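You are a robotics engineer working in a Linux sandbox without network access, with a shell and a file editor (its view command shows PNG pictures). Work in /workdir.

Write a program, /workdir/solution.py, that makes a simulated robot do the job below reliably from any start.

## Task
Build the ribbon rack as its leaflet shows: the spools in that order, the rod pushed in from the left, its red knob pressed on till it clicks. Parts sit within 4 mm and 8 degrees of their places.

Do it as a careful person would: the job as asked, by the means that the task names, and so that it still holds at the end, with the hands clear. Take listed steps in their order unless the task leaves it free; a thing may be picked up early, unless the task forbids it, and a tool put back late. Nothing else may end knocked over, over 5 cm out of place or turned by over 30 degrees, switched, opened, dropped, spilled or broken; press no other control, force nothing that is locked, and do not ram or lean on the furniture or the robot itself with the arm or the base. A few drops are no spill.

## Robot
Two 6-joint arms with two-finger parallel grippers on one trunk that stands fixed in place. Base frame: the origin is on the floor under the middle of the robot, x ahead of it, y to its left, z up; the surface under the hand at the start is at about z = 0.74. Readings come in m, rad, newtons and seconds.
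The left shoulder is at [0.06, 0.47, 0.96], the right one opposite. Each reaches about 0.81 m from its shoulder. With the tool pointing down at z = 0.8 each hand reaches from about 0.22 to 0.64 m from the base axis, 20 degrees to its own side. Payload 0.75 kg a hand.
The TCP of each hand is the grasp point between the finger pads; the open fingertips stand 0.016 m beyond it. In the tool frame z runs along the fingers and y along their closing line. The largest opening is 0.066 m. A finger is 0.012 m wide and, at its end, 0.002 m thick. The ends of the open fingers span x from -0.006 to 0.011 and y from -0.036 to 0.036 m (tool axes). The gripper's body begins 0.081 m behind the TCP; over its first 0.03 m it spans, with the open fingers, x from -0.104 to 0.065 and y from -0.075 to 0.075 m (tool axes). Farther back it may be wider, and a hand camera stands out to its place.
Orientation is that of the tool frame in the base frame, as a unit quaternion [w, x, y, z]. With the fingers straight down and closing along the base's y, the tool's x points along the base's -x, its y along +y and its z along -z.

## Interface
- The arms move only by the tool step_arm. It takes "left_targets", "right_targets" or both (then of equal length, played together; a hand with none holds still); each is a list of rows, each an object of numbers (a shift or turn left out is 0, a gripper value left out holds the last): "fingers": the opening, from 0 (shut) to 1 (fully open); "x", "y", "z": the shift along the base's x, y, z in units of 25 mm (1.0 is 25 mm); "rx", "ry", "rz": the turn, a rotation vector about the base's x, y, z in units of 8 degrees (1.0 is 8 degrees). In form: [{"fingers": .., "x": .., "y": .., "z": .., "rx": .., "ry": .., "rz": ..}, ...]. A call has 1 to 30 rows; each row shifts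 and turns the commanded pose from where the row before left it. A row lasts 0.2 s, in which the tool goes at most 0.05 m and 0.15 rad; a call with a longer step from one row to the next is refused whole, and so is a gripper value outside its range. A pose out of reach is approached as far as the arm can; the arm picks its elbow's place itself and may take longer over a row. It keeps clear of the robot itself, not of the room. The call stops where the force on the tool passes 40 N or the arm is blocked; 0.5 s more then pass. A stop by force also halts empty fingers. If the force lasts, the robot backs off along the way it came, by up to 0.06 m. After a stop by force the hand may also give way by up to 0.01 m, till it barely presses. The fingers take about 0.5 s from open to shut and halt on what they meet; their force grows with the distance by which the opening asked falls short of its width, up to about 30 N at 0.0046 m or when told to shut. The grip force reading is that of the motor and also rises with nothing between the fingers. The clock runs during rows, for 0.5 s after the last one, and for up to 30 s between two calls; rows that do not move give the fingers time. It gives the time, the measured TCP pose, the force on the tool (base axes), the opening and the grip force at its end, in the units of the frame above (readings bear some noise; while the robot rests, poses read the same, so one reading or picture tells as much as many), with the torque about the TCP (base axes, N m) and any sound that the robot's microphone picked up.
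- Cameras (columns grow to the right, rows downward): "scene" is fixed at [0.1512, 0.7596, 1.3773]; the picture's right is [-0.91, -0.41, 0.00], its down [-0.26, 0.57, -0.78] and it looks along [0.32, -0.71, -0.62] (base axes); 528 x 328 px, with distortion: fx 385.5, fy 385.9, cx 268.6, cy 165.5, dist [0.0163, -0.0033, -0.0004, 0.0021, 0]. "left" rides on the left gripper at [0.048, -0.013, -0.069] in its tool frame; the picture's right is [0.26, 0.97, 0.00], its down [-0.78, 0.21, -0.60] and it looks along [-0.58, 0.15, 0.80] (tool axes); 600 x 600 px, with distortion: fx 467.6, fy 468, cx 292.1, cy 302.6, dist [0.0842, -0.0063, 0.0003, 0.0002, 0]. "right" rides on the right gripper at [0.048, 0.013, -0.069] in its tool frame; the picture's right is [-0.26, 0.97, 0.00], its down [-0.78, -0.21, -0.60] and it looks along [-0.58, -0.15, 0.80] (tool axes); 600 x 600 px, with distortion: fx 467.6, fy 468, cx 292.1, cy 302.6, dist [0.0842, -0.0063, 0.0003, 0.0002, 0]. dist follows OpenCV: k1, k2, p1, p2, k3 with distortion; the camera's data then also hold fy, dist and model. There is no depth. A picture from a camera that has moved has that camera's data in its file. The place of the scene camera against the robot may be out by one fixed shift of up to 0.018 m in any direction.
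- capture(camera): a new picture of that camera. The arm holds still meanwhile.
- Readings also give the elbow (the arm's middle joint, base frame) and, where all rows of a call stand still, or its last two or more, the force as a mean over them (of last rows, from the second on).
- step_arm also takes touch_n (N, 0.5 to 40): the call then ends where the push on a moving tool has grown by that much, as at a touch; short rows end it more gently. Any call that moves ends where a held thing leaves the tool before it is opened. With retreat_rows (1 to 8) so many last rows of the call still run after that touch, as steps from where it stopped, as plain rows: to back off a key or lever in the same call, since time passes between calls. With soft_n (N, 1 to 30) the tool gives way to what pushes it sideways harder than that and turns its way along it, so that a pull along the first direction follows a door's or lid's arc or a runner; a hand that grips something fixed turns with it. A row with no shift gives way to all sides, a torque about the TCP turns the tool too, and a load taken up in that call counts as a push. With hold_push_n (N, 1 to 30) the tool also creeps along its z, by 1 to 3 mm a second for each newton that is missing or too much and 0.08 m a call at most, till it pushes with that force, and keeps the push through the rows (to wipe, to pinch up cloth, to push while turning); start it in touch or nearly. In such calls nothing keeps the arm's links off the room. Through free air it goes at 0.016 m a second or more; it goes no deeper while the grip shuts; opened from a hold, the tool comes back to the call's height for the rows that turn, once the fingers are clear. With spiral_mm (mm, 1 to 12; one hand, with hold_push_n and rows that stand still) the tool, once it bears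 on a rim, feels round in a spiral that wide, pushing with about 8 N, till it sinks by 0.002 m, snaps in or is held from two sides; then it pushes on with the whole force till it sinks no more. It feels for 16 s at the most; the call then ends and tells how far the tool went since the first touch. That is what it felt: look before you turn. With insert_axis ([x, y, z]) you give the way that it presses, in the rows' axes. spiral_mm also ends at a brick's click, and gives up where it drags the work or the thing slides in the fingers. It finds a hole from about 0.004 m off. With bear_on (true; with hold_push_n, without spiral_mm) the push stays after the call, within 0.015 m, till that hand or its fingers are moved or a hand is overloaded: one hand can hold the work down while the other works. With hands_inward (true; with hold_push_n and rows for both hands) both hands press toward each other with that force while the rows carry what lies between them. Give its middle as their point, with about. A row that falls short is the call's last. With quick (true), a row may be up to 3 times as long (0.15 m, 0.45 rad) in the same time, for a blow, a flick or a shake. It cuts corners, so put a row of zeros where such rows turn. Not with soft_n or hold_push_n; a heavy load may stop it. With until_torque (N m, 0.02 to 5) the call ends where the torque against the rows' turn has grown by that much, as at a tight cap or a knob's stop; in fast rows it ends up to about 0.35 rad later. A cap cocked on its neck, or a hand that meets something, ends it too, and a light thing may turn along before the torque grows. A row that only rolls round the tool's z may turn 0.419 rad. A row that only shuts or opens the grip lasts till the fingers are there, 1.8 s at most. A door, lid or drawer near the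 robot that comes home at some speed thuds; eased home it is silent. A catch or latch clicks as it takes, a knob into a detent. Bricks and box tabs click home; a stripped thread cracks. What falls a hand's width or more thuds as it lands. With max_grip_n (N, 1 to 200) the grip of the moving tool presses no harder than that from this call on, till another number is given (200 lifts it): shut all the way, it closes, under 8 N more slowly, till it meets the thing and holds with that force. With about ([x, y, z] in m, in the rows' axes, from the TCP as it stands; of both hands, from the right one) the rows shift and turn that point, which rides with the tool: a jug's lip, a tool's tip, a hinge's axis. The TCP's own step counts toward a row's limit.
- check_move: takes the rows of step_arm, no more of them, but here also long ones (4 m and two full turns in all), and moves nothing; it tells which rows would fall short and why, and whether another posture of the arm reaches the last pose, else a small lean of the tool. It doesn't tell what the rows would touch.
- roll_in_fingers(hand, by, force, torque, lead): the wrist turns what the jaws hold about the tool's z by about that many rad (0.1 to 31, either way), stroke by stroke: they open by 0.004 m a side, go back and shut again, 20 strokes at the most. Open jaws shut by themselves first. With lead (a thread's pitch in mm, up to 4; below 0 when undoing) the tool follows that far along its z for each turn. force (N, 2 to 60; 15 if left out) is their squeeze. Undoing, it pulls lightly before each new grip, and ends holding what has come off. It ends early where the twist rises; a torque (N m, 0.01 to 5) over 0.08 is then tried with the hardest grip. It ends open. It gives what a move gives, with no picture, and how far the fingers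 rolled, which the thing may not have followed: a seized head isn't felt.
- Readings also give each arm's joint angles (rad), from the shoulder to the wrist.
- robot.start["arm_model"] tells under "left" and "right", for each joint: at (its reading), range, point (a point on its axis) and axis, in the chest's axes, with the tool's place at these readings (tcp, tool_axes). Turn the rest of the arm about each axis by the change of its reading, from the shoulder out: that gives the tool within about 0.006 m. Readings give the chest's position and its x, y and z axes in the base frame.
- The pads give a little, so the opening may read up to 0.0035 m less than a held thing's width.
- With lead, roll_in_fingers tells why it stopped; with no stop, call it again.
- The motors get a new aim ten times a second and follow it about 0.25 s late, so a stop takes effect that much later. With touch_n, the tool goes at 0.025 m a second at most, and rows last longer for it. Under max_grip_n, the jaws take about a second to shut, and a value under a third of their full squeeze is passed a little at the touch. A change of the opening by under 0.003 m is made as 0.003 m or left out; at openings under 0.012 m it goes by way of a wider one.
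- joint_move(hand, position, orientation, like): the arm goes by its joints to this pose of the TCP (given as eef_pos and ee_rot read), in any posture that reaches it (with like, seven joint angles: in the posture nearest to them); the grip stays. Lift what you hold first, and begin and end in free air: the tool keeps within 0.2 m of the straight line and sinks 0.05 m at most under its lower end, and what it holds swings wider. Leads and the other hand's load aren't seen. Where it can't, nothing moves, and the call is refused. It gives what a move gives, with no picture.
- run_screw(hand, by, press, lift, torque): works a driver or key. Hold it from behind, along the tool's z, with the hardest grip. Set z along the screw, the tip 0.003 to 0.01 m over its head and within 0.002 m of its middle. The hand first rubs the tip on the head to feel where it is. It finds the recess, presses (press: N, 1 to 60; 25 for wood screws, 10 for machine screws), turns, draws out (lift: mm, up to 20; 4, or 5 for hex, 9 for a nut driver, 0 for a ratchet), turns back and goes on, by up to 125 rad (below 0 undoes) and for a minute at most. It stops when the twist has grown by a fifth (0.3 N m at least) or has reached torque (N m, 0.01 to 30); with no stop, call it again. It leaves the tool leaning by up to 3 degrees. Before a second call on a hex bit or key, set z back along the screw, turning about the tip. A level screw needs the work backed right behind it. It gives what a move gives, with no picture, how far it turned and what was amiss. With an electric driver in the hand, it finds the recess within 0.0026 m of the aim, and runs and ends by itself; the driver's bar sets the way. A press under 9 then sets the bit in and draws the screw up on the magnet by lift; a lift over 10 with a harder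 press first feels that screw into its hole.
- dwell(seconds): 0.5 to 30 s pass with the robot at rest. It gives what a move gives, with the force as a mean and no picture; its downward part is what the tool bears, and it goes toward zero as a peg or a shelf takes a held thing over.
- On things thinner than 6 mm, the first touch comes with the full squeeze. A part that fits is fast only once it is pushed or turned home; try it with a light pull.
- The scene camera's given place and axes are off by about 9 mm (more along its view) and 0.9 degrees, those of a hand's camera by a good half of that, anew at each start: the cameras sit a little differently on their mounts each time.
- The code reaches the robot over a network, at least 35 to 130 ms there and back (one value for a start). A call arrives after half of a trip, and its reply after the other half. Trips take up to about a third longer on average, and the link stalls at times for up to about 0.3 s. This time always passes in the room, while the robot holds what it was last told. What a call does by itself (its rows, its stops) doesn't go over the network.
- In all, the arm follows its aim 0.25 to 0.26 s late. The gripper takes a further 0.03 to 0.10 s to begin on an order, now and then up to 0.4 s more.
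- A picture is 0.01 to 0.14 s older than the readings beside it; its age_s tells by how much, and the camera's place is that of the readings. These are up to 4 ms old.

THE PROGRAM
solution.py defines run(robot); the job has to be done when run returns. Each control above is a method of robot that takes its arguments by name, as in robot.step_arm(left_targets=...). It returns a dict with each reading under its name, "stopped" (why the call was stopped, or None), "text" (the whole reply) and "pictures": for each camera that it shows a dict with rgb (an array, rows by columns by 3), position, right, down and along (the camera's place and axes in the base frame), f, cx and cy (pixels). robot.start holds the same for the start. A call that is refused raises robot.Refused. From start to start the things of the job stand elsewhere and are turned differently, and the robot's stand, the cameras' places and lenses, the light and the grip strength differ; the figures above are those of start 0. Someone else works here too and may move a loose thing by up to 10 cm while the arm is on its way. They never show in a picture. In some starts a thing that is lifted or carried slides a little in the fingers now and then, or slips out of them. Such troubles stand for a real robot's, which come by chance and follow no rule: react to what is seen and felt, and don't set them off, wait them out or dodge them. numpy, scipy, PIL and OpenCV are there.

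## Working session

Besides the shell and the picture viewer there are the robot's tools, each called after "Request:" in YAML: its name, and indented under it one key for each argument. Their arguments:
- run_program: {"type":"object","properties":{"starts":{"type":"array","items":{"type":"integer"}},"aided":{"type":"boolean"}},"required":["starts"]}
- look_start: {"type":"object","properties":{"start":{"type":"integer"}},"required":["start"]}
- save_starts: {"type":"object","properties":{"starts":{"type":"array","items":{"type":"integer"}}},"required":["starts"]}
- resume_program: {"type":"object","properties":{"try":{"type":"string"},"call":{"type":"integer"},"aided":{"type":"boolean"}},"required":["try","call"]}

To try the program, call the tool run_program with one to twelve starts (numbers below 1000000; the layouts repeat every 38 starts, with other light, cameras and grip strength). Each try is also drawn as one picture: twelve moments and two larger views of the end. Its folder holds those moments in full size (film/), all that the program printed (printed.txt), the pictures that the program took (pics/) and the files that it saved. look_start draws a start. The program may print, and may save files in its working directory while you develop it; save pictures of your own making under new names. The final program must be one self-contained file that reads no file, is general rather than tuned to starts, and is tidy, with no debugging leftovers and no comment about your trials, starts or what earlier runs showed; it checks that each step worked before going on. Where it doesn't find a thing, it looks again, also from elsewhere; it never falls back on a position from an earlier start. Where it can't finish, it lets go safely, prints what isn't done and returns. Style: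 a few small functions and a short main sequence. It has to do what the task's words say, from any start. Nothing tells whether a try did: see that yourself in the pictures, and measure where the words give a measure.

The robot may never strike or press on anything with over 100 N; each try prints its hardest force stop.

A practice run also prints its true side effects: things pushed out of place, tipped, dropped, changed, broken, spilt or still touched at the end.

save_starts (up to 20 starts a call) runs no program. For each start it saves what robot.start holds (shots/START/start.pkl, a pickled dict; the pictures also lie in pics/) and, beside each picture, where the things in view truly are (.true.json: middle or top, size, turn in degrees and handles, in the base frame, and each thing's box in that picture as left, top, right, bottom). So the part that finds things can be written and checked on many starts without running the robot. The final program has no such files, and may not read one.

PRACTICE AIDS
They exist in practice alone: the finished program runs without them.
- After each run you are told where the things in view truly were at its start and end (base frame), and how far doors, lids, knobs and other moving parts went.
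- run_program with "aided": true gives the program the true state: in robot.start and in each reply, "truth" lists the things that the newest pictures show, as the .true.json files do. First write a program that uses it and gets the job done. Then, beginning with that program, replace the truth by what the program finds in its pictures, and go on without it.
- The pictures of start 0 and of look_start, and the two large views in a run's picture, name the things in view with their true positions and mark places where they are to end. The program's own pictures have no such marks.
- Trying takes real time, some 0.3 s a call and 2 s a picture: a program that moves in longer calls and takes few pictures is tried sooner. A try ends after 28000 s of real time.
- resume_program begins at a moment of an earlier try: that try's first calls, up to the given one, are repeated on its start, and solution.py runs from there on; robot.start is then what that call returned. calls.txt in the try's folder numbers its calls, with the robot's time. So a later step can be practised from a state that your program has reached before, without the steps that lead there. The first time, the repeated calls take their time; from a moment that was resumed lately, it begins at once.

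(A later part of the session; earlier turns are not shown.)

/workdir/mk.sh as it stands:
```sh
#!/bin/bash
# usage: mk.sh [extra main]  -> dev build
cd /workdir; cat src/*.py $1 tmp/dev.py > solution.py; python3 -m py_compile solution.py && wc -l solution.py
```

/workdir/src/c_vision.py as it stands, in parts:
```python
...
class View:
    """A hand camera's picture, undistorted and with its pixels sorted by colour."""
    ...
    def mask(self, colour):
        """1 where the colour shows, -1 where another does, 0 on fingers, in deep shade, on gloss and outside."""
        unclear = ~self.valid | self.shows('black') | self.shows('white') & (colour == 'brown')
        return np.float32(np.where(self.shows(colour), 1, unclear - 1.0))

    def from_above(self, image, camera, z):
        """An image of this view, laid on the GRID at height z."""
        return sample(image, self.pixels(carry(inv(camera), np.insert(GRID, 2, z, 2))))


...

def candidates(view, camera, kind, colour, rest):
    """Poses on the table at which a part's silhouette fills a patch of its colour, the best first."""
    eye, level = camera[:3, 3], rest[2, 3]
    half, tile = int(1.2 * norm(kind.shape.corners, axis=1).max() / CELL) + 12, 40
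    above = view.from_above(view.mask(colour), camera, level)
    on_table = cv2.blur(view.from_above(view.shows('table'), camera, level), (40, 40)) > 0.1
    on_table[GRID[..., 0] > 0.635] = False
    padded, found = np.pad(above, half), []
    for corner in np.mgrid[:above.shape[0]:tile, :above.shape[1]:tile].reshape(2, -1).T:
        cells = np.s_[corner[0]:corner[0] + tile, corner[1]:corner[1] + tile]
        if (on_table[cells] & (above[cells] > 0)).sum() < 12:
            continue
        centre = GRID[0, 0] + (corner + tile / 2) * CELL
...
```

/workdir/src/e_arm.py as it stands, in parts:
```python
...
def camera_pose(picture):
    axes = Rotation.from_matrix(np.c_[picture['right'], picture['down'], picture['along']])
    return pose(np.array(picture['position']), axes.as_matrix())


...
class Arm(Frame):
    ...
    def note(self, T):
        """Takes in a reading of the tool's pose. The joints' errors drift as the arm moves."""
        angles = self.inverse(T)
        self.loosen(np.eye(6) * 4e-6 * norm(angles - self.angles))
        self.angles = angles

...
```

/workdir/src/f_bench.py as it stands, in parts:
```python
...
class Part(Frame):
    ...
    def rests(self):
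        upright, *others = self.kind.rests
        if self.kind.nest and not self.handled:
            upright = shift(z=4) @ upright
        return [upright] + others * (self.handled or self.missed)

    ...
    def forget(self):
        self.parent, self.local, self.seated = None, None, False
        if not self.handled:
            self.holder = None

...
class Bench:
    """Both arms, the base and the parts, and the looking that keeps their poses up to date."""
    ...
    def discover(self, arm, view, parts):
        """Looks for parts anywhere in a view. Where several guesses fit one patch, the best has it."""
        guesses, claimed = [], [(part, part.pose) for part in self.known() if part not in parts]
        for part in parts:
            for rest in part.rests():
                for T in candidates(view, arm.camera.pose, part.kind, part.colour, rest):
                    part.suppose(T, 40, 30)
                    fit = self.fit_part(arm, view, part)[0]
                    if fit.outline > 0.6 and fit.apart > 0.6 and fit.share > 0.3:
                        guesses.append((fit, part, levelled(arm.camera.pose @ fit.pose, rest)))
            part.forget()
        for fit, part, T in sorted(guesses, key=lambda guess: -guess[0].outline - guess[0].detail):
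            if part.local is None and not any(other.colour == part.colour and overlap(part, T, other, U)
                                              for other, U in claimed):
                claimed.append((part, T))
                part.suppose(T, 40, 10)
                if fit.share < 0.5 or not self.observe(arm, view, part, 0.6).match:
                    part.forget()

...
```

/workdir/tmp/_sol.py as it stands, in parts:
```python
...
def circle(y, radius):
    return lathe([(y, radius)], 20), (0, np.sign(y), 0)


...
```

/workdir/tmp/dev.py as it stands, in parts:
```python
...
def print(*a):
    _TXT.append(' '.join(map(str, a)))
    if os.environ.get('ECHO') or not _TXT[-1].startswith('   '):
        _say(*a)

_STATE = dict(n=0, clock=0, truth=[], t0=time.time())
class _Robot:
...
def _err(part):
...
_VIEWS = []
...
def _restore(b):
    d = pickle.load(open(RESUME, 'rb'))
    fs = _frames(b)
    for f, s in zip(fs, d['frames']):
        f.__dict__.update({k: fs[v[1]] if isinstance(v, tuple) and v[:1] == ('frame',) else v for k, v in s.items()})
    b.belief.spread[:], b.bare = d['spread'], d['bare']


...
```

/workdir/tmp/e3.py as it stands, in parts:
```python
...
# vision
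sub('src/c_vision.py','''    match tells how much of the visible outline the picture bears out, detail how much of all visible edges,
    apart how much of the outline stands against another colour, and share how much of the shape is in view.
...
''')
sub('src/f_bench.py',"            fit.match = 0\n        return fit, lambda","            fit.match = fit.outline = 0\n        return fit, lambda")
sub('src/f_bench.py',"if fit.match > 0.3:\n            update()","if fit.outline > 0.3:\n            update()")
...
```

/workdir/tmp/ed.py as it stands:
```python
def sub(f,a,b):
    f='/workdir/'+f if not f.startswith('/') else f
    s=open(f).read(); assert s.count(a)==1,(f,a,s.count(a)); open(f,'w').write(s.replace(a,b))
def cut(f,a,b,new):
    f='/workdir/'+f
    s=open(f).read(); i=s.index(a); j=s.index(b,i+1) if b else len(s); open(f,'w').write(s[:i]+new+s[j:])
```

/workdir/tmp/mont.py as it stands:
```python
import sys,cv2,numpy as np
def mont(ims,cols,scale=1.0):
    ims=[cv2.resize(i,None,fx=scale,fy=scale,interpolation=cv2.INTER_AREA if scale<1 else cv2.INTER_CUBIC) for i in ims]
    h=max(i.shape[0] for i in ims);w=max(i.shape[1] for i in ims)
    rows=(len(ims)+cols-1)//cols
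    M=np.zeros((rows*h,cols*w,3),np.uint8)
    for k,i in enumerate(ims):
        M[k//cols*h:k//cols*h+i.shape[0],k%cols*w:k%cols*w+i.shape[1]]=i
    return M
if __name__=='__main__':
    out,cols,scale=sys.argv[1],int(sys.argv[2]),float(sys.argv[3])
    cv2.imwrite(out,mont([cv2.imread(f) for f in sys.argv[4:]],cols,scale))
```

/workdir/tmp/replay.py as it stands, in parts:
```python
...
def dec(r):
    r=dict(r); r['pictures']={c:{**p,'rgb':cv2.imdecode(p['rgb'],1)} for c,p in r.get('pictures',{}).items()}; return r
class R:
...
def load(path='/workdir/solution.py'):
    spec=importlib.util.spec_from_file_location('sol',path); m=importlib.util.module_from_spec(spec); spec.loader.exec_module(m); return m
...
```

View /workdir/tmp/a.png

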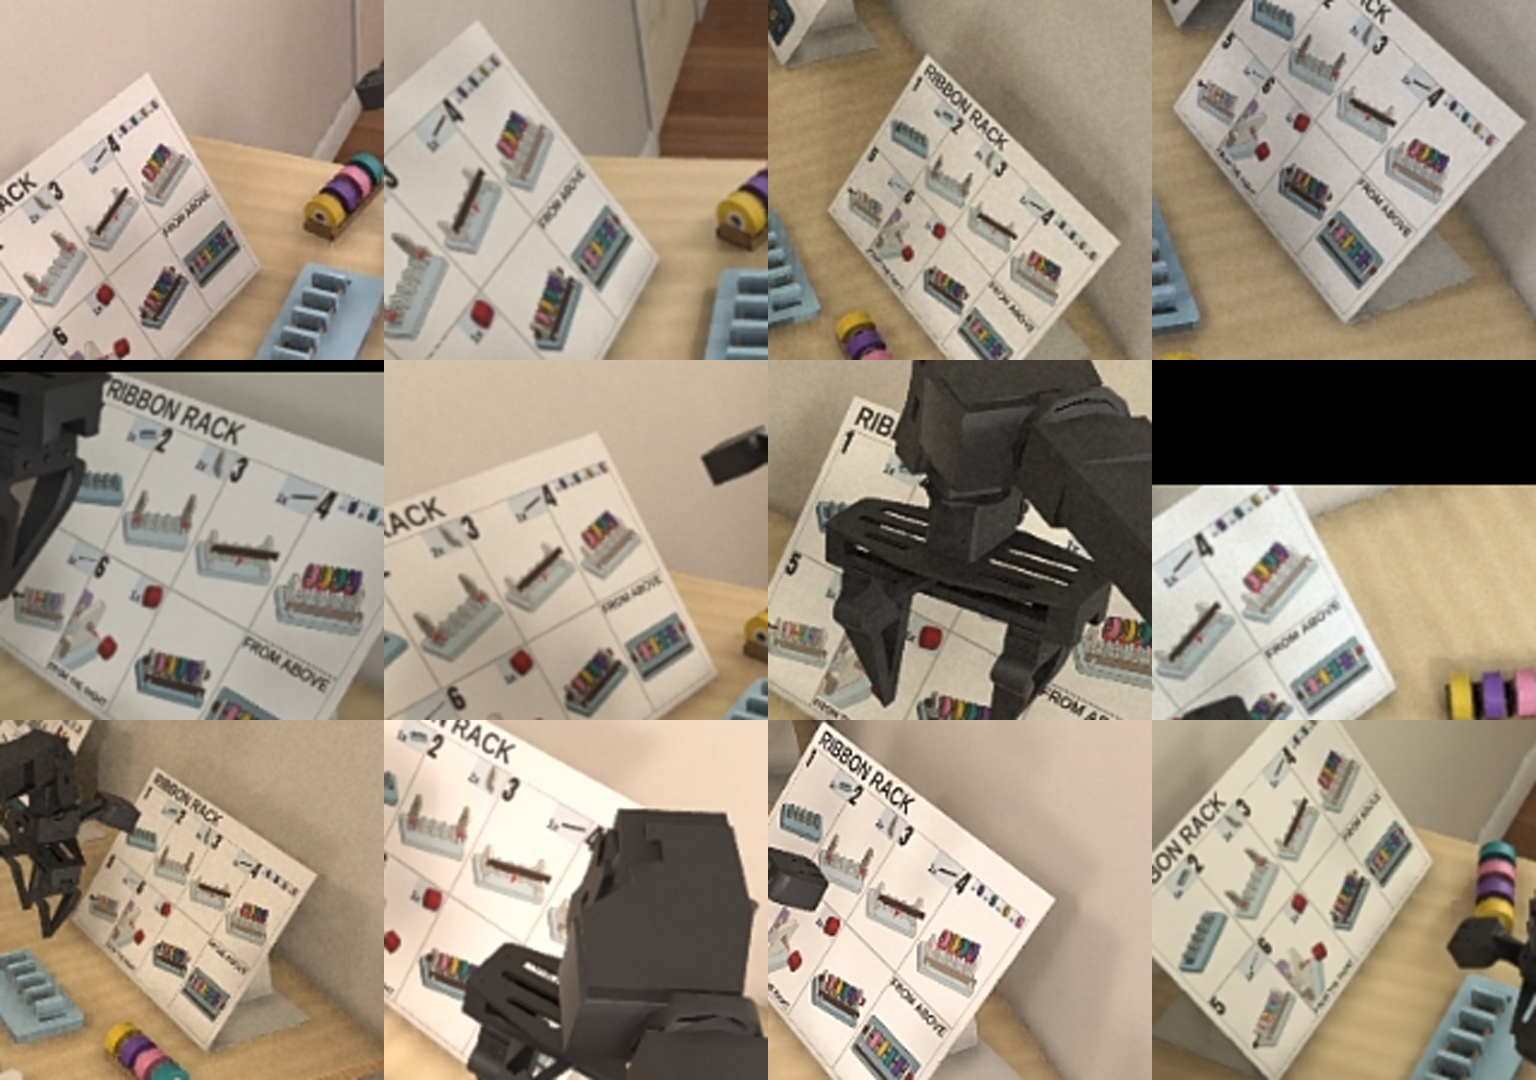

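```bash
cd /workdir; python3 - <<'E'
import pickle
o=pickle.load(open('tmp/ds.pkl','rb'))
v=sorted({tuple(map(str,x)) for x in o if x[0]=='end plate' and not x[1] and x[2]+x[3]>1.35})
for x in v: print(x[2:])
print()
v=sorted({tuple(map(str,x)) for x in o if x[0]=='end plate' and x[1] and x[2]+x[3]<1.7})
for x in v: print(x[2:])
E
grep -n "locate\|Trouble\|recover" runs/021_start13/log.txt | head -30; grep -n "locate\|Trouble\|recover" runs/021_start8/log.txt | head -30
```

```text
('0.68', '0.71', '0.84', '0.72', 'start13', '7', '[0.64, -0.32]')
('0.71', '0.69', '0.61', '0.81', '_start8', '3', '[0.59, 0.16]')
('0.74', '0.72', '0.77', '0.79', 'start13', '7', '[0.65, -0.33]')
('0.74', '0.73', '0.82', '0.8', '_start8', '10', '[0.63, -0.24]')
('0.74', '0.75', '0.81', '0.88', 'start13', '0', '[0.62, -0.35]')
('0.76', '0.76', '0.87', '0.42', '_start2', '5', '[0.54, 0.05]')
('0.92', '0.81', '0.62', '0.75', '_start8', '17', '[0.6, 0.17]')
('0.93', '0.83', '0.61', '0.76', '_start5', '7', '[0.59, 0.31]')
('0.93', '0.85', '0.51', '1.0', '_start2', '0', '[0.55, 0.04]')
('1.0', '0.45', '1.0', '0.41', '_start1', '11', '[0.21, 0.03]')

('0.53', '0.52', '0.82', '0.84', 'start13', '9', '[0.26, -0.27]')
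('0.55', '0.51', '0.81', '0.81', '_start5', '16', '[0.25, -0.17]')
('0.68', '0.59', '0.55', '0.71', '_start1', '0', '[0.35, -0.33]')
('0.7', '0.64', '0.73', '0.8', '_start2', '9', '[0.28, -0.14]')
('0.74', '0.8', '0.7', '0.5', '_start2', '9', '[0.29, -0.18]')
13:   == locate #0 t=0 base
49:   == locate #16 t=58 left end plate
148:   == locate #92 t=222 right end plate
196:   == locate #137 t=295 measuring bar
225:   == locate #162 t=339 pink spool
259:   == locate #188 t=390 yellow spool
296:   == locate #215 t=440 teal spool
324:   == locate #245 t=492 base
348:Trouble: the base was not found
349:   == recover #290 t=615 
361:   == locate #303 t=658 base
381:Trouble: the base was not found
382:   == recover #342 t=770 
394:   == locate #355 t=811 base
414:Trouble: the base was not found
415:   == recover #394 t=925 
426:   == locate #407 t=967 base
446:Trouble: the base was not found
447:   == recover #446 t=1079 
459:   == locate #459 t=1122 base
479:Trouble: the base was not found
480:   == recover #498 t=1241 
486:   == locate #500 t=1244 base
508:Trouble: the base was not found
509:   == recover #544 t=1367 
520:   == locate #557 t=1410 base
540:Trouble: the base was not found
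541:   == recover #596 t=1522 
553:   == locate #609 t=1564 base
573:Trouble: the base was not found
11:   == locate #3 t=13 base
53:   == locate #19 t=79 left end plate
100:   == locate #60 t=156 right end plate
129:   == locate #89 t=198 measuring bar
141:Trouble: the measuring bar is not where it was expected
142:   == recover #95 t=212 
143:   == locate #101 t=220 measuring bar
155:Trouble: the measuring bar is not where it was expected
156:   == recover #107 t=231 
157:   == locate #113 t=238 measuring bar
169:Trouble: the measuring bar is not where it was expected
170:   == recover #119 t=249 
171:   == locate #125 t=256 measuring bar
183:Trouble: the measuring bar is not where it was expected
184:   == recover #131 t=267 
185:   == locate #137 t=274 measuring bar
197:Trouble: the measuring bar is not where it was expected
198:   == recover #143 t=285 
199:   == locate #149 t=292 measuring bar
211:Trouble: the measuring bar is not where it was expected
212:   == recover #155 t=303 
213:   == locate #161 t=310 measuring bar
225:Trouble: the measuring bar is not where it was expected
226:   == recover #167 t=321 
227:   == locate #173 t=328 measuring bar
259:   == locate #201 t=371 pink spool
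290:   == locate #230 t=414 yellow spool
344:   == locate #265 t=466 teal spool
384:   == locate #304 t=543 base
406:Trouble: the base was not found
```

```bash
cd /workdir; python3 - <<'E'
import pickle,sys,cv2,numpy as np
sys.path.insert(0,'tmp')
from replay import dec
from mont import mont
ims=[]
for run,i,p in [('021_start8',17,(.6,.17,.767)),('021_start5',7,(.59,.31,.767)),('021_start2',0,(.55,.04,.767)),('021_start13',247,None)]:
    L=pickle.load(open(f'runs/{run}/log.pkl','rb'))
    r=dec(L[i][2])
    for c,pic in r['pictures'].items():
        im=pic['rgb'][...,::-1].copy()
        if p:
            P=np.array(p)-pic['position']; u=np.array([P@pic['right'],P@pic['down']])/(P@pic['along'])*pic['f']+(pic['cx'],pic['cy'])
            cv2.circle(im,(int(u[0]),int(u[1])),40,(0,0,255),1)
        ims.append(im[::-1,::-1])
    print(run,[(t['name'],t['centre']) for t in r.get('truth',[]) if 'plate' in t['name']])
cv2.imwrite('tmp/a.png',mont(ims,3,0.8))
E
```

```text
021_start8 [('end plate', [0.296, -0.297, 0.779]), ('end plate', [0.302, -0.345, 0.779])]
021_start5 [('end plate', [0.256, -0.166, 0.779]), ('end plate', [0.255, -0.214, 0.779])]
021_start2 [('end plate', [0.289, -0.129, 0.779]), ('end plate', [0.299, -0.175, 0.779])]
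021_start13 [('end plate', [0.435, -0.14, 0.779]), ('end plate', [0.437, 0.029, 0.779])]
```

View /workdir/tmp/a.png

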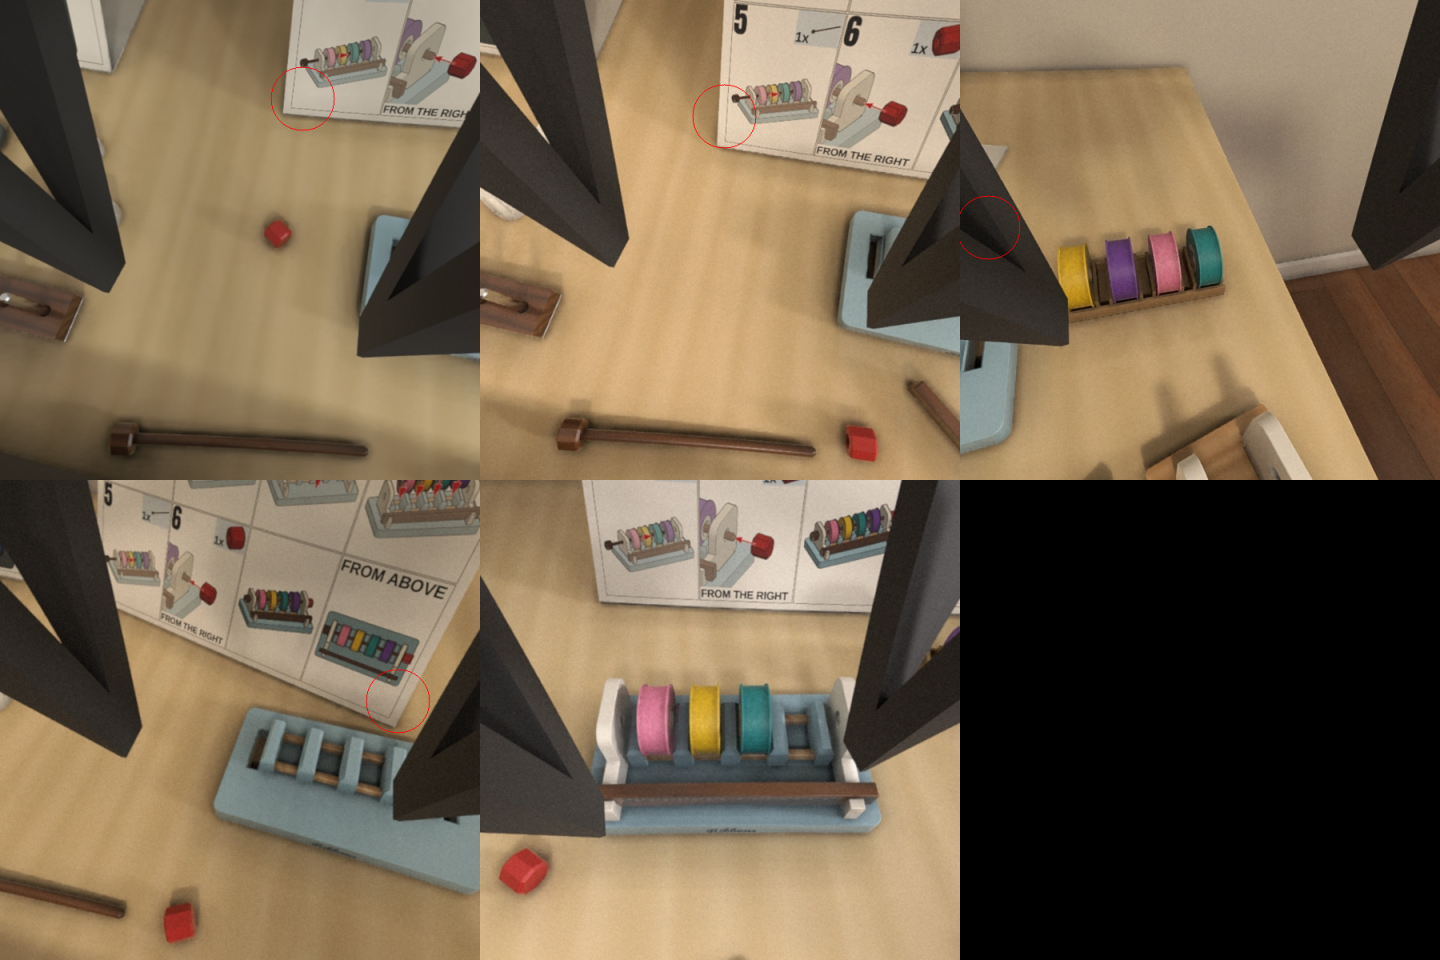

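```bash
cd /workdir; grep -n "plate\|Trouble" runs/021_start0/log.txt | cut -c1-170 | head -60; python3 - <<'E'
import pickle,numpy as np
o=pickle.load(open('tmp/ds.pkl','rb'))
v=sorted({(round(float(x[2]+x[3]+x[4]),2),float(x[2]),float(x[3]),float(x[4]),float(x[5])) for x in o if x[0]=='end plate' and x[1]})
print(v)
E
```

```text
30:   ov5 #9 l left end plate   ok m 0.89 d 0.37 sh 0.54 step [-0.1 -0.   0.1  0.1  0.9 -0. ] at [200.3 129.5 779.4] yaw 134.7 ERR [-114.7  286.5    0.4] (yaw -60.0 tilt 
39:   ov7 #14 r right end plate  ok m 0.99 d 0.92 sh 0.70 step [-0.   0.  -0.5 -0.4  0.2  0. ] at [ 310.  -155.8  778.8] yaw 119.6 ERR [-5.   1.2 -0.2] (yaw -60.0 tilt 0)
42:   ov8 #16 r left end plate   NO m 0.00 d 0.01 sh 0.62 step [ 0.   0.   0.1  0.   0.  -0. ] at [200.6 129.3 779.4] yaw 134.7 ERR [-114.4  286.3    0.4] (yaw -60.0 tilt
43:   ov8 #16 r right end plate  ok m 1.00 d 0.94 sh 0.56 step [-0.2 -0.5 -0.2  0.1  0.1  0. ] at [ 310.5 -156.   778.4] yaw 119.7 ERR [-4.5  1.  -0.6] (yaw -60.0 tilt 0)
50:   == locate #16 t=60 left end plate
52:   ov9 #18 r right end plate  ok m 1.00 d 0.94 sh 0.20 step [-0.2 -0.3 -0.   0.  -0.1 -0. ] at [ 311.3 -155.9  778.7] yaw 119.8 ERR [-3.7  1.1 -0.3] (yaw -60.0 tilt 0)
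57:   ov9 #18 r left end plate   ok m 0.65 d 0.66 sh 0.62 step [ 0.1  0.  -0.1 -1.4 -0.5  0. ] at [232.4 341.4 778.8] yaw -179.1 ERR [-82.6 498.4  -0.2] (yaw -60.0 tilt 0
61:   ov11 #23 l left end plate   NO m 0.40 d 0.37 sh 0.77 step [44.4 -3.  -0.2  2.7 -0.1 -4.7] at [283.5 582.4 779. ] yaw -0.3 ERR [-31.5 739.4   0. ] (yaw -60.0 tilt 0)
64:   ov12 #25 l left end plate   ok m 0.80 d 0.74 sh 0.75 step [ 4.2  0.1  0.1 -0.   0.1  0.5] at [291.6 559.4 779.1] yaw 178.6 ERR [-23.4 716.4   0.1] (yaw -60.0 tilt 0
67:   ov15 #31 l left end plate   ok m 0.79 d 0.74 sh 0.77 step [ 0.   0.  -0.2  7.3  0.4 -0. ] at [298.2 580.3 779.2] yaw 178.6 ERR [-16.8 737.3   0.2] (yaw -60.0 tilt 0
69:   ov18 #37 l left end plate   ok m 0.70 d 0.66 sh 0.77 step [-0.   0.  -0.5  7.8  0.5 -0. ] at [298.9 582.  779.2] yaw 178.5 ERR [-16.1 739.    0.2] (yaw -60.0 tilt 0
72:   ov21 #43 l left end plate   ok m 0.77 d 0.72 sh 0.77 step [-0.  -0.  -0.3  8.   0.5 -0. ] at [299.1 582.5 779.3] yaw 178.5 ERR [-15.9 739.5   0.3] (yaw -60.0 tilt 0
73:Trouble: the left end plate was not found
75:   == locate #45 t=139 left end plate
77:   ov24 #51 l left end plate   ok m 0.70 d 0.67 sh 0.77 step [-0.   0.  -1.1  8.   0.4 -0. ] at [300.5 582.8 779.2] yaw 178.5 ERR [-14.5 739.8   0.2] (yaw -60.0 tilt 0
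79:   ov27 #57 l left end plate   ok m 0.66 d 0.63 sh 0.77 step [-0.  -0.  -0.8  8.   0.3 -0. ] at [299.9 583.  779.2] yaw 178.4 ERR [-15.1 740.    0.2] (yaw -60.0 tilt 0
80:   ov28 #59 l left end plate   ok m 0.80 d 0.71 sh 0.74 step [-0.1 -0.1  0.2  8.1  1.8 -0.1] at [287.7 586.9 779.5] yaw -1.6 ERR [-27.3 743.9   0.5] (yaw -60.0 tilt 0)
81:   leg left end plate left 0.7 False
82:   == grasp #59 t=176 left left end plate w 0.01 tcp [282. 567. 816.] yaw -93 tilt 8 lean 8
84:   ov29 #61 l left end plate   NO m 0.27 d 0.32 sh 0.34 step [-5.1 -2.8 -0.   0.2 -0.1 -0.2] at [287.2 587.3 779.5] yaw -1.5 ERR [-27.8 744.3   0.5] (yaw -60.0 tilt 0)
85:Trouble: the left end plate is not where it was expected
87:   == locate #63 t=185 left end plate
88:   ov31 #67 l left end plate   ok m 0.86 d 0.78 sh 0.80 step [ 0.1  0.4  0.7 10.   1.7  0.9] at [284.3 589.  779.7] yaw -1.8 ERR [-30.7 746.    0.7] (yaw -60.0 tilt 0)
89:   ov33 #71 l left end plate   ok m 0.83 d 0.74 sh 0.80 step [ 0.   0.   1.1  9.9  1.3 -0. ] at [281.8 588.4 779.7] yaw -2.4 ERR [-33.2 745.4   0.7] (yaw -60.0 tilt 0)
90:   ov35 #75 l left end plate   ok m 0.72 d 0.65 sh 0.80 step [-0.  -0.   1.1  9.2  1.9 -0.1] at [279.2 587.8 779.8] yaw -2.8 ERR [-35.8 744.8   0.8] (yaw -60.0 tilt 0)
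91:   ov38 #81 l left end plate   ok m 0.78 d 0.73 sh 0.77 step [ 0.   0.  -1.   6.1  0.4 -0. ] at [294.6 583.  779.2] yaw 178.7 ERR [-20.4 740.    0.2] (yaw -60.0 tilt 0
92:Trouble: the left end plate was not found
94:   == locate #83 t=229 left end plate
96:   ov41 #89 l left end plate   ok m 0.70 d 0.67 sh 0.77 step [-0.  -0.  -0.8  7.3  0.2 -0. ] at [299.  582.5 779.1] yaw 178.5 ERR [-16.  739.5   0.1] (yaw -60.0 tilt 0
98:   ov44 #95 l left end plate   ok m 0.76 d 0.72 sh 0.77 step [-0.   0.  -0.8  8.   0.4  0. ] at [299.6 582.8 779.2] yaw 178.3 ERR [-15.4 739.8   0.2] (yaw -60.0 tilt 0
99:   ov45 #97 l left end plate   ok m 0.80 d 0.75 sh 0.96 step [-0.   0.   0.5 -8.3 -0.9 -0. ] at [287.6 586.7 778.8] yaw 179.4 ERR [-27.4 743.7  -0.2] (yaw -60.0 tilt 0
100:   leg left end plate left 0.8 False
101:   == grasp #97 t=265 left left end plate w 0.01 tcp [283. 609. 816.] yaw 90 tilt 1 lean -8
102:   ov46 #99 l left end plate   ok m 0.75 d 0.75 sh 0.39 step [-2.2 -5.1 -2.  -0.   0.5  0.1] at [293.3 584.9 778.6] yaw 179.5 ERR [-21.7 741.9  -0.4] (yaw -60.0 tilt 
103:   ov47 #101 l left end plate   NO m 0.18 d 0.18 sh 0.40 step [ 0.7 -0.6 -0.3  0.2  0.2 -0.3] at [293.3 584.9 778.6] yaw 179.5 ERR [-21.7 741.9  -0.4] (yaw -60.0 tilt
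104:Trouble: the left end plate is not where it was expected
106:   == locate #107 t=281 left end plate
108:   ov50 #113 l left end plate   ok m 0.68 d 0.64 sh 0.76 step [ 0.1 -0.  -1.1  6.9  0.4 -0.1] at [301.1 583.7 779.2] yaw 178.3 ERR [-13.9 740.7   0.2] (yaw -60.0 tilt
110:   ov53 #119 l left end plate   ok m 0.79 d 0.74 sh 0.77 step [-0.1  0.  -0.8  8.1  0.6  0. ] at [300.8 583.5 779.3] yaw 178.0 ERR [-14.2 740.5   0.3] (yaw -60.0 tilt
111:   ov54 #121 l left end plate   ok m 0.80 d 0.71 sh 0.74 step [-0.2 -0.   0.2  8.1  1.4 -0.1] at [288.4 586.8 779.4] yaw -1.8 ERR [-26.6 743.8   0.4] (yaw -60.0 tilt 
112:   leg left end plate left 0.7 False
113:   == grasp #121 t=316 left left end plate w 0.01 tcp [283. 567. 816.] yaw -93 tilt 9 lean 8
115:   ov55 #123 l left end plate   NO m 0.19 d 0.27 sh 0.37 step [-2.7 -0.4 -0.2  0.1  0.6  4.3] at [287.4 587.4 779.3] yaw -1.3 ERR [-27.6 744.4   0.3] (yaw -60.0 tilt 
116:Trouble: the left end plate is not where it was expected
118:   == locate #125 t=326 left end plate
119:   ov57 #129 l left end plate   ok m 0.72 d 0.63 sh 0.76 step [ 0.1 -0.2  0.8  8.1  1.7 -0.5] at [283.3 588.9 779.7] yaw -2.9 ERR [-31.7 745.9   0.7] (yaw -60.0 tilt 
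120:   ov59 #133 l left end plate   ok m 0.79 d 0.71 sh 0.80 step [ 0.   0.   1.1  9.4  1.8 -0. ] at [281.4 588.5 779.8] yaw -2.7 ERR [-33.6 745.5   0.8] (yaw -60.0 tilt 
121:   ov62 #139 l left end plate   ok m 0.75 d 0.70 sh 0.77 step [ 0.  -0.  -0.6  6.2  0.5 -0. ] at [296.2 583.5 779.2] yaw 178.8 ERR [-18.8 740.5   0.2] (yaw -60.0 tilt
124:   ov65 #145 l left end plate   ok m 0.70 d 0.67 sh 0.77 step [ 0.  -0.  -0.7  7.2  0.4 -0. ] at [301.2 583.7 779.1] yaw 178.7 ERR [-13.8 740.7   0.1] (yaw -60.0 tilt
125:Trouble: the left end plate was not found
127:   == locate #147 t=376 left end plate
129:   ov68 #153 l left end plate   ok m 0.69 d 0.66 sh 0.77 step [ 0.1  0.  -0.8  8.   0.4 -0. ] at [299.5 583.4 779.2] yaw 178.4 ERR [-15.5 740.4   0.2] (yaw -60.0 tilt
131:   ov71 #159 l left end plate   ok m 0.72 d 0.68 sh 0.77 step [ 0.  -0.  -0.9  7.8  0.6  0. ] at [299.6 583.8 779.2] yaw 178.4 ERR [-15.4 740.8   0.2] (yaw -60.0 tilt
132:   ov72 #161 l left end plate   ok m 0.72 d 0.66 sh 0.76 step [ 0.1  0.   1.2 -8.6 -0.9  0. ] at [287.7 587.3 778.9] yaw 179.3 ERR [-27.3 744.3  -0.1] (yaw -60.0 tilt
133:   leg left end plate left 0.9 False
134:   == grasp #161 t=412 left left end plate w 0.01 tcp [283. 610. 816.] yaw 89 tilt 1 lean -8
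135:   ov73 #163 l left end plate   ok m 0.76 d 0.76 sh 0.43 step [-0.1 -4.9 -2.   0.1  0.3 -0.5] at [292.9 587.4 778.6] yaw 178.7 ERR [-22.1 744.4  -0.4] (yaw -60.0 tilt
136:   ov74 #165 l left end plate   NO m 0.23 d 0.23 sh 0.41 step [ 0.8 -0.8 -0.1  0.2  0.1 -0.3] at [292.9 587.4 778.6] yaw 178.7 ERR [-22.1 744.4  -0.4] (yaw -60.0 tilt
137:Trouble: the left end plate is not where it was expected
139:   == locate #171 t=427 left end plate
[(1.82, 0.68, 0.59, 0.55, 0.71), (1.87, 0.53, 0.52, 0.82, 0.84), (1.87, 0.55, 0.51, 0.81, 0.81), (2.07, 0.7, 0.64, 0.73, 0.8), (2.24, 0.74, 0.8, 0.7, 0.5), (2.54, 0.79, 0.91, 0.84, 0.66), (2.78, 0.98, 0.81, 0.99, 0.82), (2.82, 0.88, 0.94, 1.0, 0.81), (2.82, 0.91, 0.93, 0.98, 0.81), (2.84, 0.9, 0.94, 1.0, 0.51), (2.85, 0.96, 0.89, 1.0, 0.81), (2.89, 0.97, 0.93, 0.99, 0.81), (2.9, 0.99, 0.92, 0.99, 0.69), (2.92, 0.93, 0.99, 1.0, 0.8), (2.97, 0.99, 0.98, 1.0, 0.8)]
```

```bash
cd /workdir; ./mk.sh; cat > tmp/lb.py <<'E'
"""lb.py RUN CK CALL...: rediscover the loaded base in recorded views"""
import sys,pickle,numpy as np,os,time
sys.path.insert(0,'/workdir/tmp')
import replay
os.chdir('/workdir/tmp/rp')
run='/workdir/runs/'+sys.argv[1]
m=replay.load(); m._flush=lambda:m._VIEWS.clear(); m._dump=lambda b:0
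L=pickle.load(open(run+'/log.pkl','rb'))
m.RESUME=f'{run}/ck_{int(sys.argv[2]):03d}.pkl'
fp=m.Bench.fit_part
def fit_part(s,arm,view,part):
    r=fp(s,arm,view,part); f=r[0]
    print('    fit',part.name,'o %.2f d %.2f a %.2f sh %.2f m %.2f'%(f.outline,f.detail,f.apart,f.share,f.match),m._err(part))
    return r
m.Bench.fit_part=fit_part
for c in map(int,sys.argv[3:]):
    b=m.Bench(m._Robot(replay.R(L))); m._restore(b)
    r=replay.dec(L[c][2]); side,=r['pictures']; arm=getattr(b,side); m._STATE['truth']=r['truth']
    pic=r['pictures'][side]; arm.note(m.camera_pose(pic)@m.inv(arm.mount)); v=m.View(pic)
    print(c,side); b.base.forget(); b.discover(arm,v,[b.base]); print('  ->',m._err(b.base))
E
grep -n "capture" runs/021_start13/calls.txt | sed -n '60,75p' | cut -c1-80; python3 - <<'E'
import pickle
for r,a,b in (('021_start13',240,300),('021_start8',300,360)):
    L=pickle.load(open(f'/workdir/runs/{r}/log.pkl','rb')); print([i for i in range(a,min(b,len(L))) if L[i][0]=='capture'])
E
python3 tmp/lb.py 021_start13 245 247
```

```text
1611 solution.py
190:190 393.9 s capture
192:192 397.6 s capture
194:194 399.9 s capture
203:203 417.6 s capture
205:205 420.3 s capture
208:208 425.2 s capture
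215:215 439.7 s capture
217:217 444.3 s capture
219:219 448.0 s capture
221:221 450.1 s capture
231:231 469.1 s capture
233:233 471.6 s capture
238:238 478.1 s capture
245:245 492.5 s capture
247:247 495.2 s capture
249:249 498.5 s capture
[245, 247, 249, 251, 253, 256, 259, 262, 265, 268, 271, 274, 276, 278, 281, 284, 287, 290, 294, 297]
[302, 304, 306, 308, 310, 312, 315, 318, 321, 324, 327, 330, 333, 335, 337, 340, 343, 346, 349]
247 right
  -> 
```

```bash
cd /workdir; cat > tmp/e4.py <<'E'
from ed import *
sub('src/c_vision.py','''def candidates(view, camera, kind, colour, rest):
    """Poses on the table at which a part's silhouette fills a patch of its colour, the best first."""''','''def candidates(view, camera, kind, colours, rest):
    """Poses on the table at which a part's silhouette fills a patch of some colours, the best first."""''')
sub('src/c_vision.py','above = view.from_above(view.mask(colour), camera, level)','above = view.from_above(np.max([view.mask(colour) for colour in colours], 0), camera, level)')
sub('src/f_bench.py','''            for rest in part.rests():
                for T in candidates(view, arm.camera.pose, part.kind, part.colour, rest):''','''            colours = {part.colour} | {other.colour for other in self.parts if other.parent is part}
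            for rest in part.rests():
                for T in candidates(view, arm.camera.pose, part.kind, colours, rest):''')
E
cd tmp; python3 e4.py; cd ..; ./mk.sh; python3 tmp/lb.py 021_start13 245 247 249 251 253 256 265 | cut -c1-160;  python3 tmp/lb.py 021_start8 304 306 308 310 312| cut -c1-160
```

```text
1612 solution.py
247 right
    fit base o 0.61 d 0.71 a 0.99 sh 0.54 m 0.61 at [422.5 -52.5 762. ] yaw 106.0 ERR [-20.5   3.5   0. ] (yaw -90.0 tilt 0)
    fit base o 0.62 d 0.58 a 0.99 sh 0.43 m 0.62 at [422.5 -52.5 762. ] yaw -74.0 ERR [-20.5   3.5   0. ] (yaw -90.0 tilt 0)
    fit base o 1.00 d 0.86 a 1.00 sh 0.57 m 1.00 at [439.9 -47.6 762. ] yaw 90.7 ERR [-3.1  8.4  0. ] (yaw -90.0 tilt 0)
  -> at [439.3 -47.3 762. ] yaw 90.6 ERR [-3.7  8.7  0. ] (yaw -90.0 tilt 0)
249 right
    fit base o 0.29 d 0.26 a 0.93 sh 0.41 m 0.29 at [417.5   2.5 762. ] yaw -178.0 ERR [-25.5  58.5   0. ] (yaw -90.0 tilt 0)
    fit base o 0.27 d 0.27 a 0.93 sh 0.48 m 0.27 at [417.5   2.5 762. ] yaw 2.0 ERR [-25.5  58.5   0. ] (yaw -90.0 tilt 0)
    fit base o 0.81 d 0.85 a 1.00 sh 0.48 m 0.81 at [425. -50. 762.] yaw 102.0 ERR [-18.   6.   0.] (yaw -90.0 tilt 0)
    fit base o 0.78 d 0.69 a 0.99 sh 0.46 m 0.78 at [425. -50. 762.] yaw -78.0 ERR [-18.   6.   0.] (yaw -90.0 tilt 0)
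  -> 
251 right
    fit base o 0.93 d 0.59 a 1.00 sh 0.57 m 0.93 at [422.5 -47.5 762. ] yaw -102.0 ERR [-20.5   8.5   0. ] (yaw -90.0 tilt 0)
    fit base o 0.99 d 0.71 a 1.00 sh 0.56 m 0.99 at [422.5 -47.5 762. ] yaw 78.0 ERR [-20.5   8.5   0. ] (yaw -90.0 tilt 0)
    fit base o 0.84 d 0.66 a 1.00 sh 0.57 m 0.84 at [ 442.5 -115.   762. ] yaw 90.0 ERR [ -0.5 -59.    0. ] (yaw -90.0 tilt 0)
    fit base o 0.61 d 0.42 a 0.99 sh 0.55 m 0.61 at [ 442.5 -115.   762. ] yaw -90.0 ERR [ -0.5 -59.    0. ] (yaw -90.0 tilt 0)
    fit base o 0.96 d 0.82 a 1.00 sh 0.49 m 0.96 at [440.7 -47.7 762. ] yaw 90.6 ERR [-2.3  8.3  0. ] (yaw -90.0 tilt 0)
  -> at [440.1 -47.4 762. ] yaw 90.6 ERR [-2.9  8.6  0. ] (yaw -90.0 tilt 0)
253 right
    fit base o 0.91 d 0.82 a 1.00 sh 0.24 m 0.91 at [425.  -47.5 762. ] yaw 98.0 ERR [-18.    8.5   0. ] (yaw -90.0 tilt 0)
    fit base o 0.97 d 0.73 a 1.00 sh 0.33 m 0.97 at [425.  -47.5 762. ] yaw -82.0 ERR [-18.    8.5   0. ] (yaw -90.0 tilt 0)
  -> 
256 left
    fit base o 0.77 d 0.94 a 0.99 sh 0.24 m 0.77 at [425. -50. 762.] yaw 102.0 ERR [-18.   6.   0.] (yaw -90.0 tilt 0)
    fit base o 0.79 d 0.70 a 1.00 sh 0.33 m 0.79 at [425. -50. 762.] yaw -78.0 ERR [-18.   6.   0.] (yaw -90.0 tilt 0)
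  -> 
265 right
  -> 
306 right
    fit base o 0.56 d 0.72 a 0.96 sh 0.53 m 0.56 at [380. -50. 762.] yaw 102.0 ERR [-13.   4.   0.] (yaw -90.0 tilt 0)
    fit base o 0.52 d 0.54 a 0.97 sh 0.50 m 0.52 at [380. -50. 762.] yaw -78.0 ERR [-13.   4.   0.] (yaw -90.0 tilt 0)
    fit base o 0.26 d 0.38 a 0.87 sh 0.18 m 0.26 at [ 632.5 -105.   762. ] yaw -90.0 ERR [239.5 -51.    0. ] (yaw -90.0 tilt 0)
    fit base o 0.08 d 0.24 a 0.96 sh 0.42 m 0.08 at [ 632.5 -105.   762. ] yaw 90.0 ERR [239.5 -51.    0. ] (yaw -90.0 tilt 0)
  -> 
308 right
    fit base o 0.76 d 0.61 a 1.00 sh 0.55 m 0.76 at [380. -50. 762.] yaw -102.0 ERR [-13.   4.   0.] (yaw -90.0 tilt 0)
    fit base o 0.74 d 0.80 a 0.99 sh 0.55 m 0.74 at [380. -50. 762.] yaw 78.0 ERR [-13.   4.   0.] (yaw -90.0 tilt 0)
    fit base o 0.21 d 0.34 a 0.94 sh 0.41 m 0.21 at [ 632.5 -152.5  762. ] yaw -90.0 ERR [239.5 -98.5   0. ] (yaw -90.0 tilt 0)
    fit base o 0.10 d 0.23 a 0.92 sh 0.47 m 0.10 at [ 632.5 -107.5  762. ] yaw -90.0 ERR [239.5 -53.5   0. ] (yaw -90.0 tilt 0)
    fit base o 0.09 d 0.34 a 0.93 sh 0.43 m 0.09 at [ 632.5 -107.5  762. ] yaw 90.0 ERR [239.5 -53.5   0. ] (yaw -90.0 tilt 0)
    fit base o 0.07 d 0.33 a 0.85 sh 0.37 m 0.07 at [ 632.5 -152.5  762. ] yaw 90.0 ERR [239.5 -98.5   0. ] (yaw -90.0 tilt 0)
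    fit base o 0.97 d 0.91 a 1.00 sh 0.64 m 0.97 at [396.4 -50.2 762. ] yaw 90.5 ERR [3.4 3.8 0. ] (yaw -90.0 tilt 0)
  -> at [395.9 -50.3 762. ] yaw 90.3 ERR [ 2.9  3.7 -0. ] (yaw -90.0 tilt 0)
310 right
    fit base o 0.96 d 0.59 a 1.00 sh 0.51 m 0.96 at [380.  -52.5 762. ] yaw -102.0
    fit base o 0.99 d 0.77 a 1.00 sh 0.54 m 0.99 at [380.  -52.5 762. ] yaw 78.0
    fit base o 0.61 d 0.47 a 0.97 sh 0.57 m 0.61 at [ 397.5 -117.5  762. ] yaw 90.0
    fit base o 0.59 d 0.40 a 0.97 sh 0.64 m 0.59 at [ 397.5 -117.5  762. ] yaw -90.0
    fit base o 0.71 d 0.49 a 0.98 sh 0.72 m 0.71 at [397.5  45.  762. ] yaw 90.0
    fit base o 0.62 d 0.43 a 0.99 sh 0.57 m 0.62 at [397.5  45.  762. ] yaw -90.0
    fit base o 1.00 d 0.92 a 1.00 sh 0.50 m 1.00 at [397.4 -51.1 762. ] yaw 90.2
  -> at [397.2 -50.6 762. ] yaw 90.2
312 right
    fit base o 0.95 d 0.89 a 1.00 sh 0.37 m 0.95 at [380. -50. 762.] yaw 102.0
    fit base o 0.94 d 0.60 a 1.00 sh 0.44 m 0.94 at [380. -50. 762.] yaw -78.0
  -> 
```

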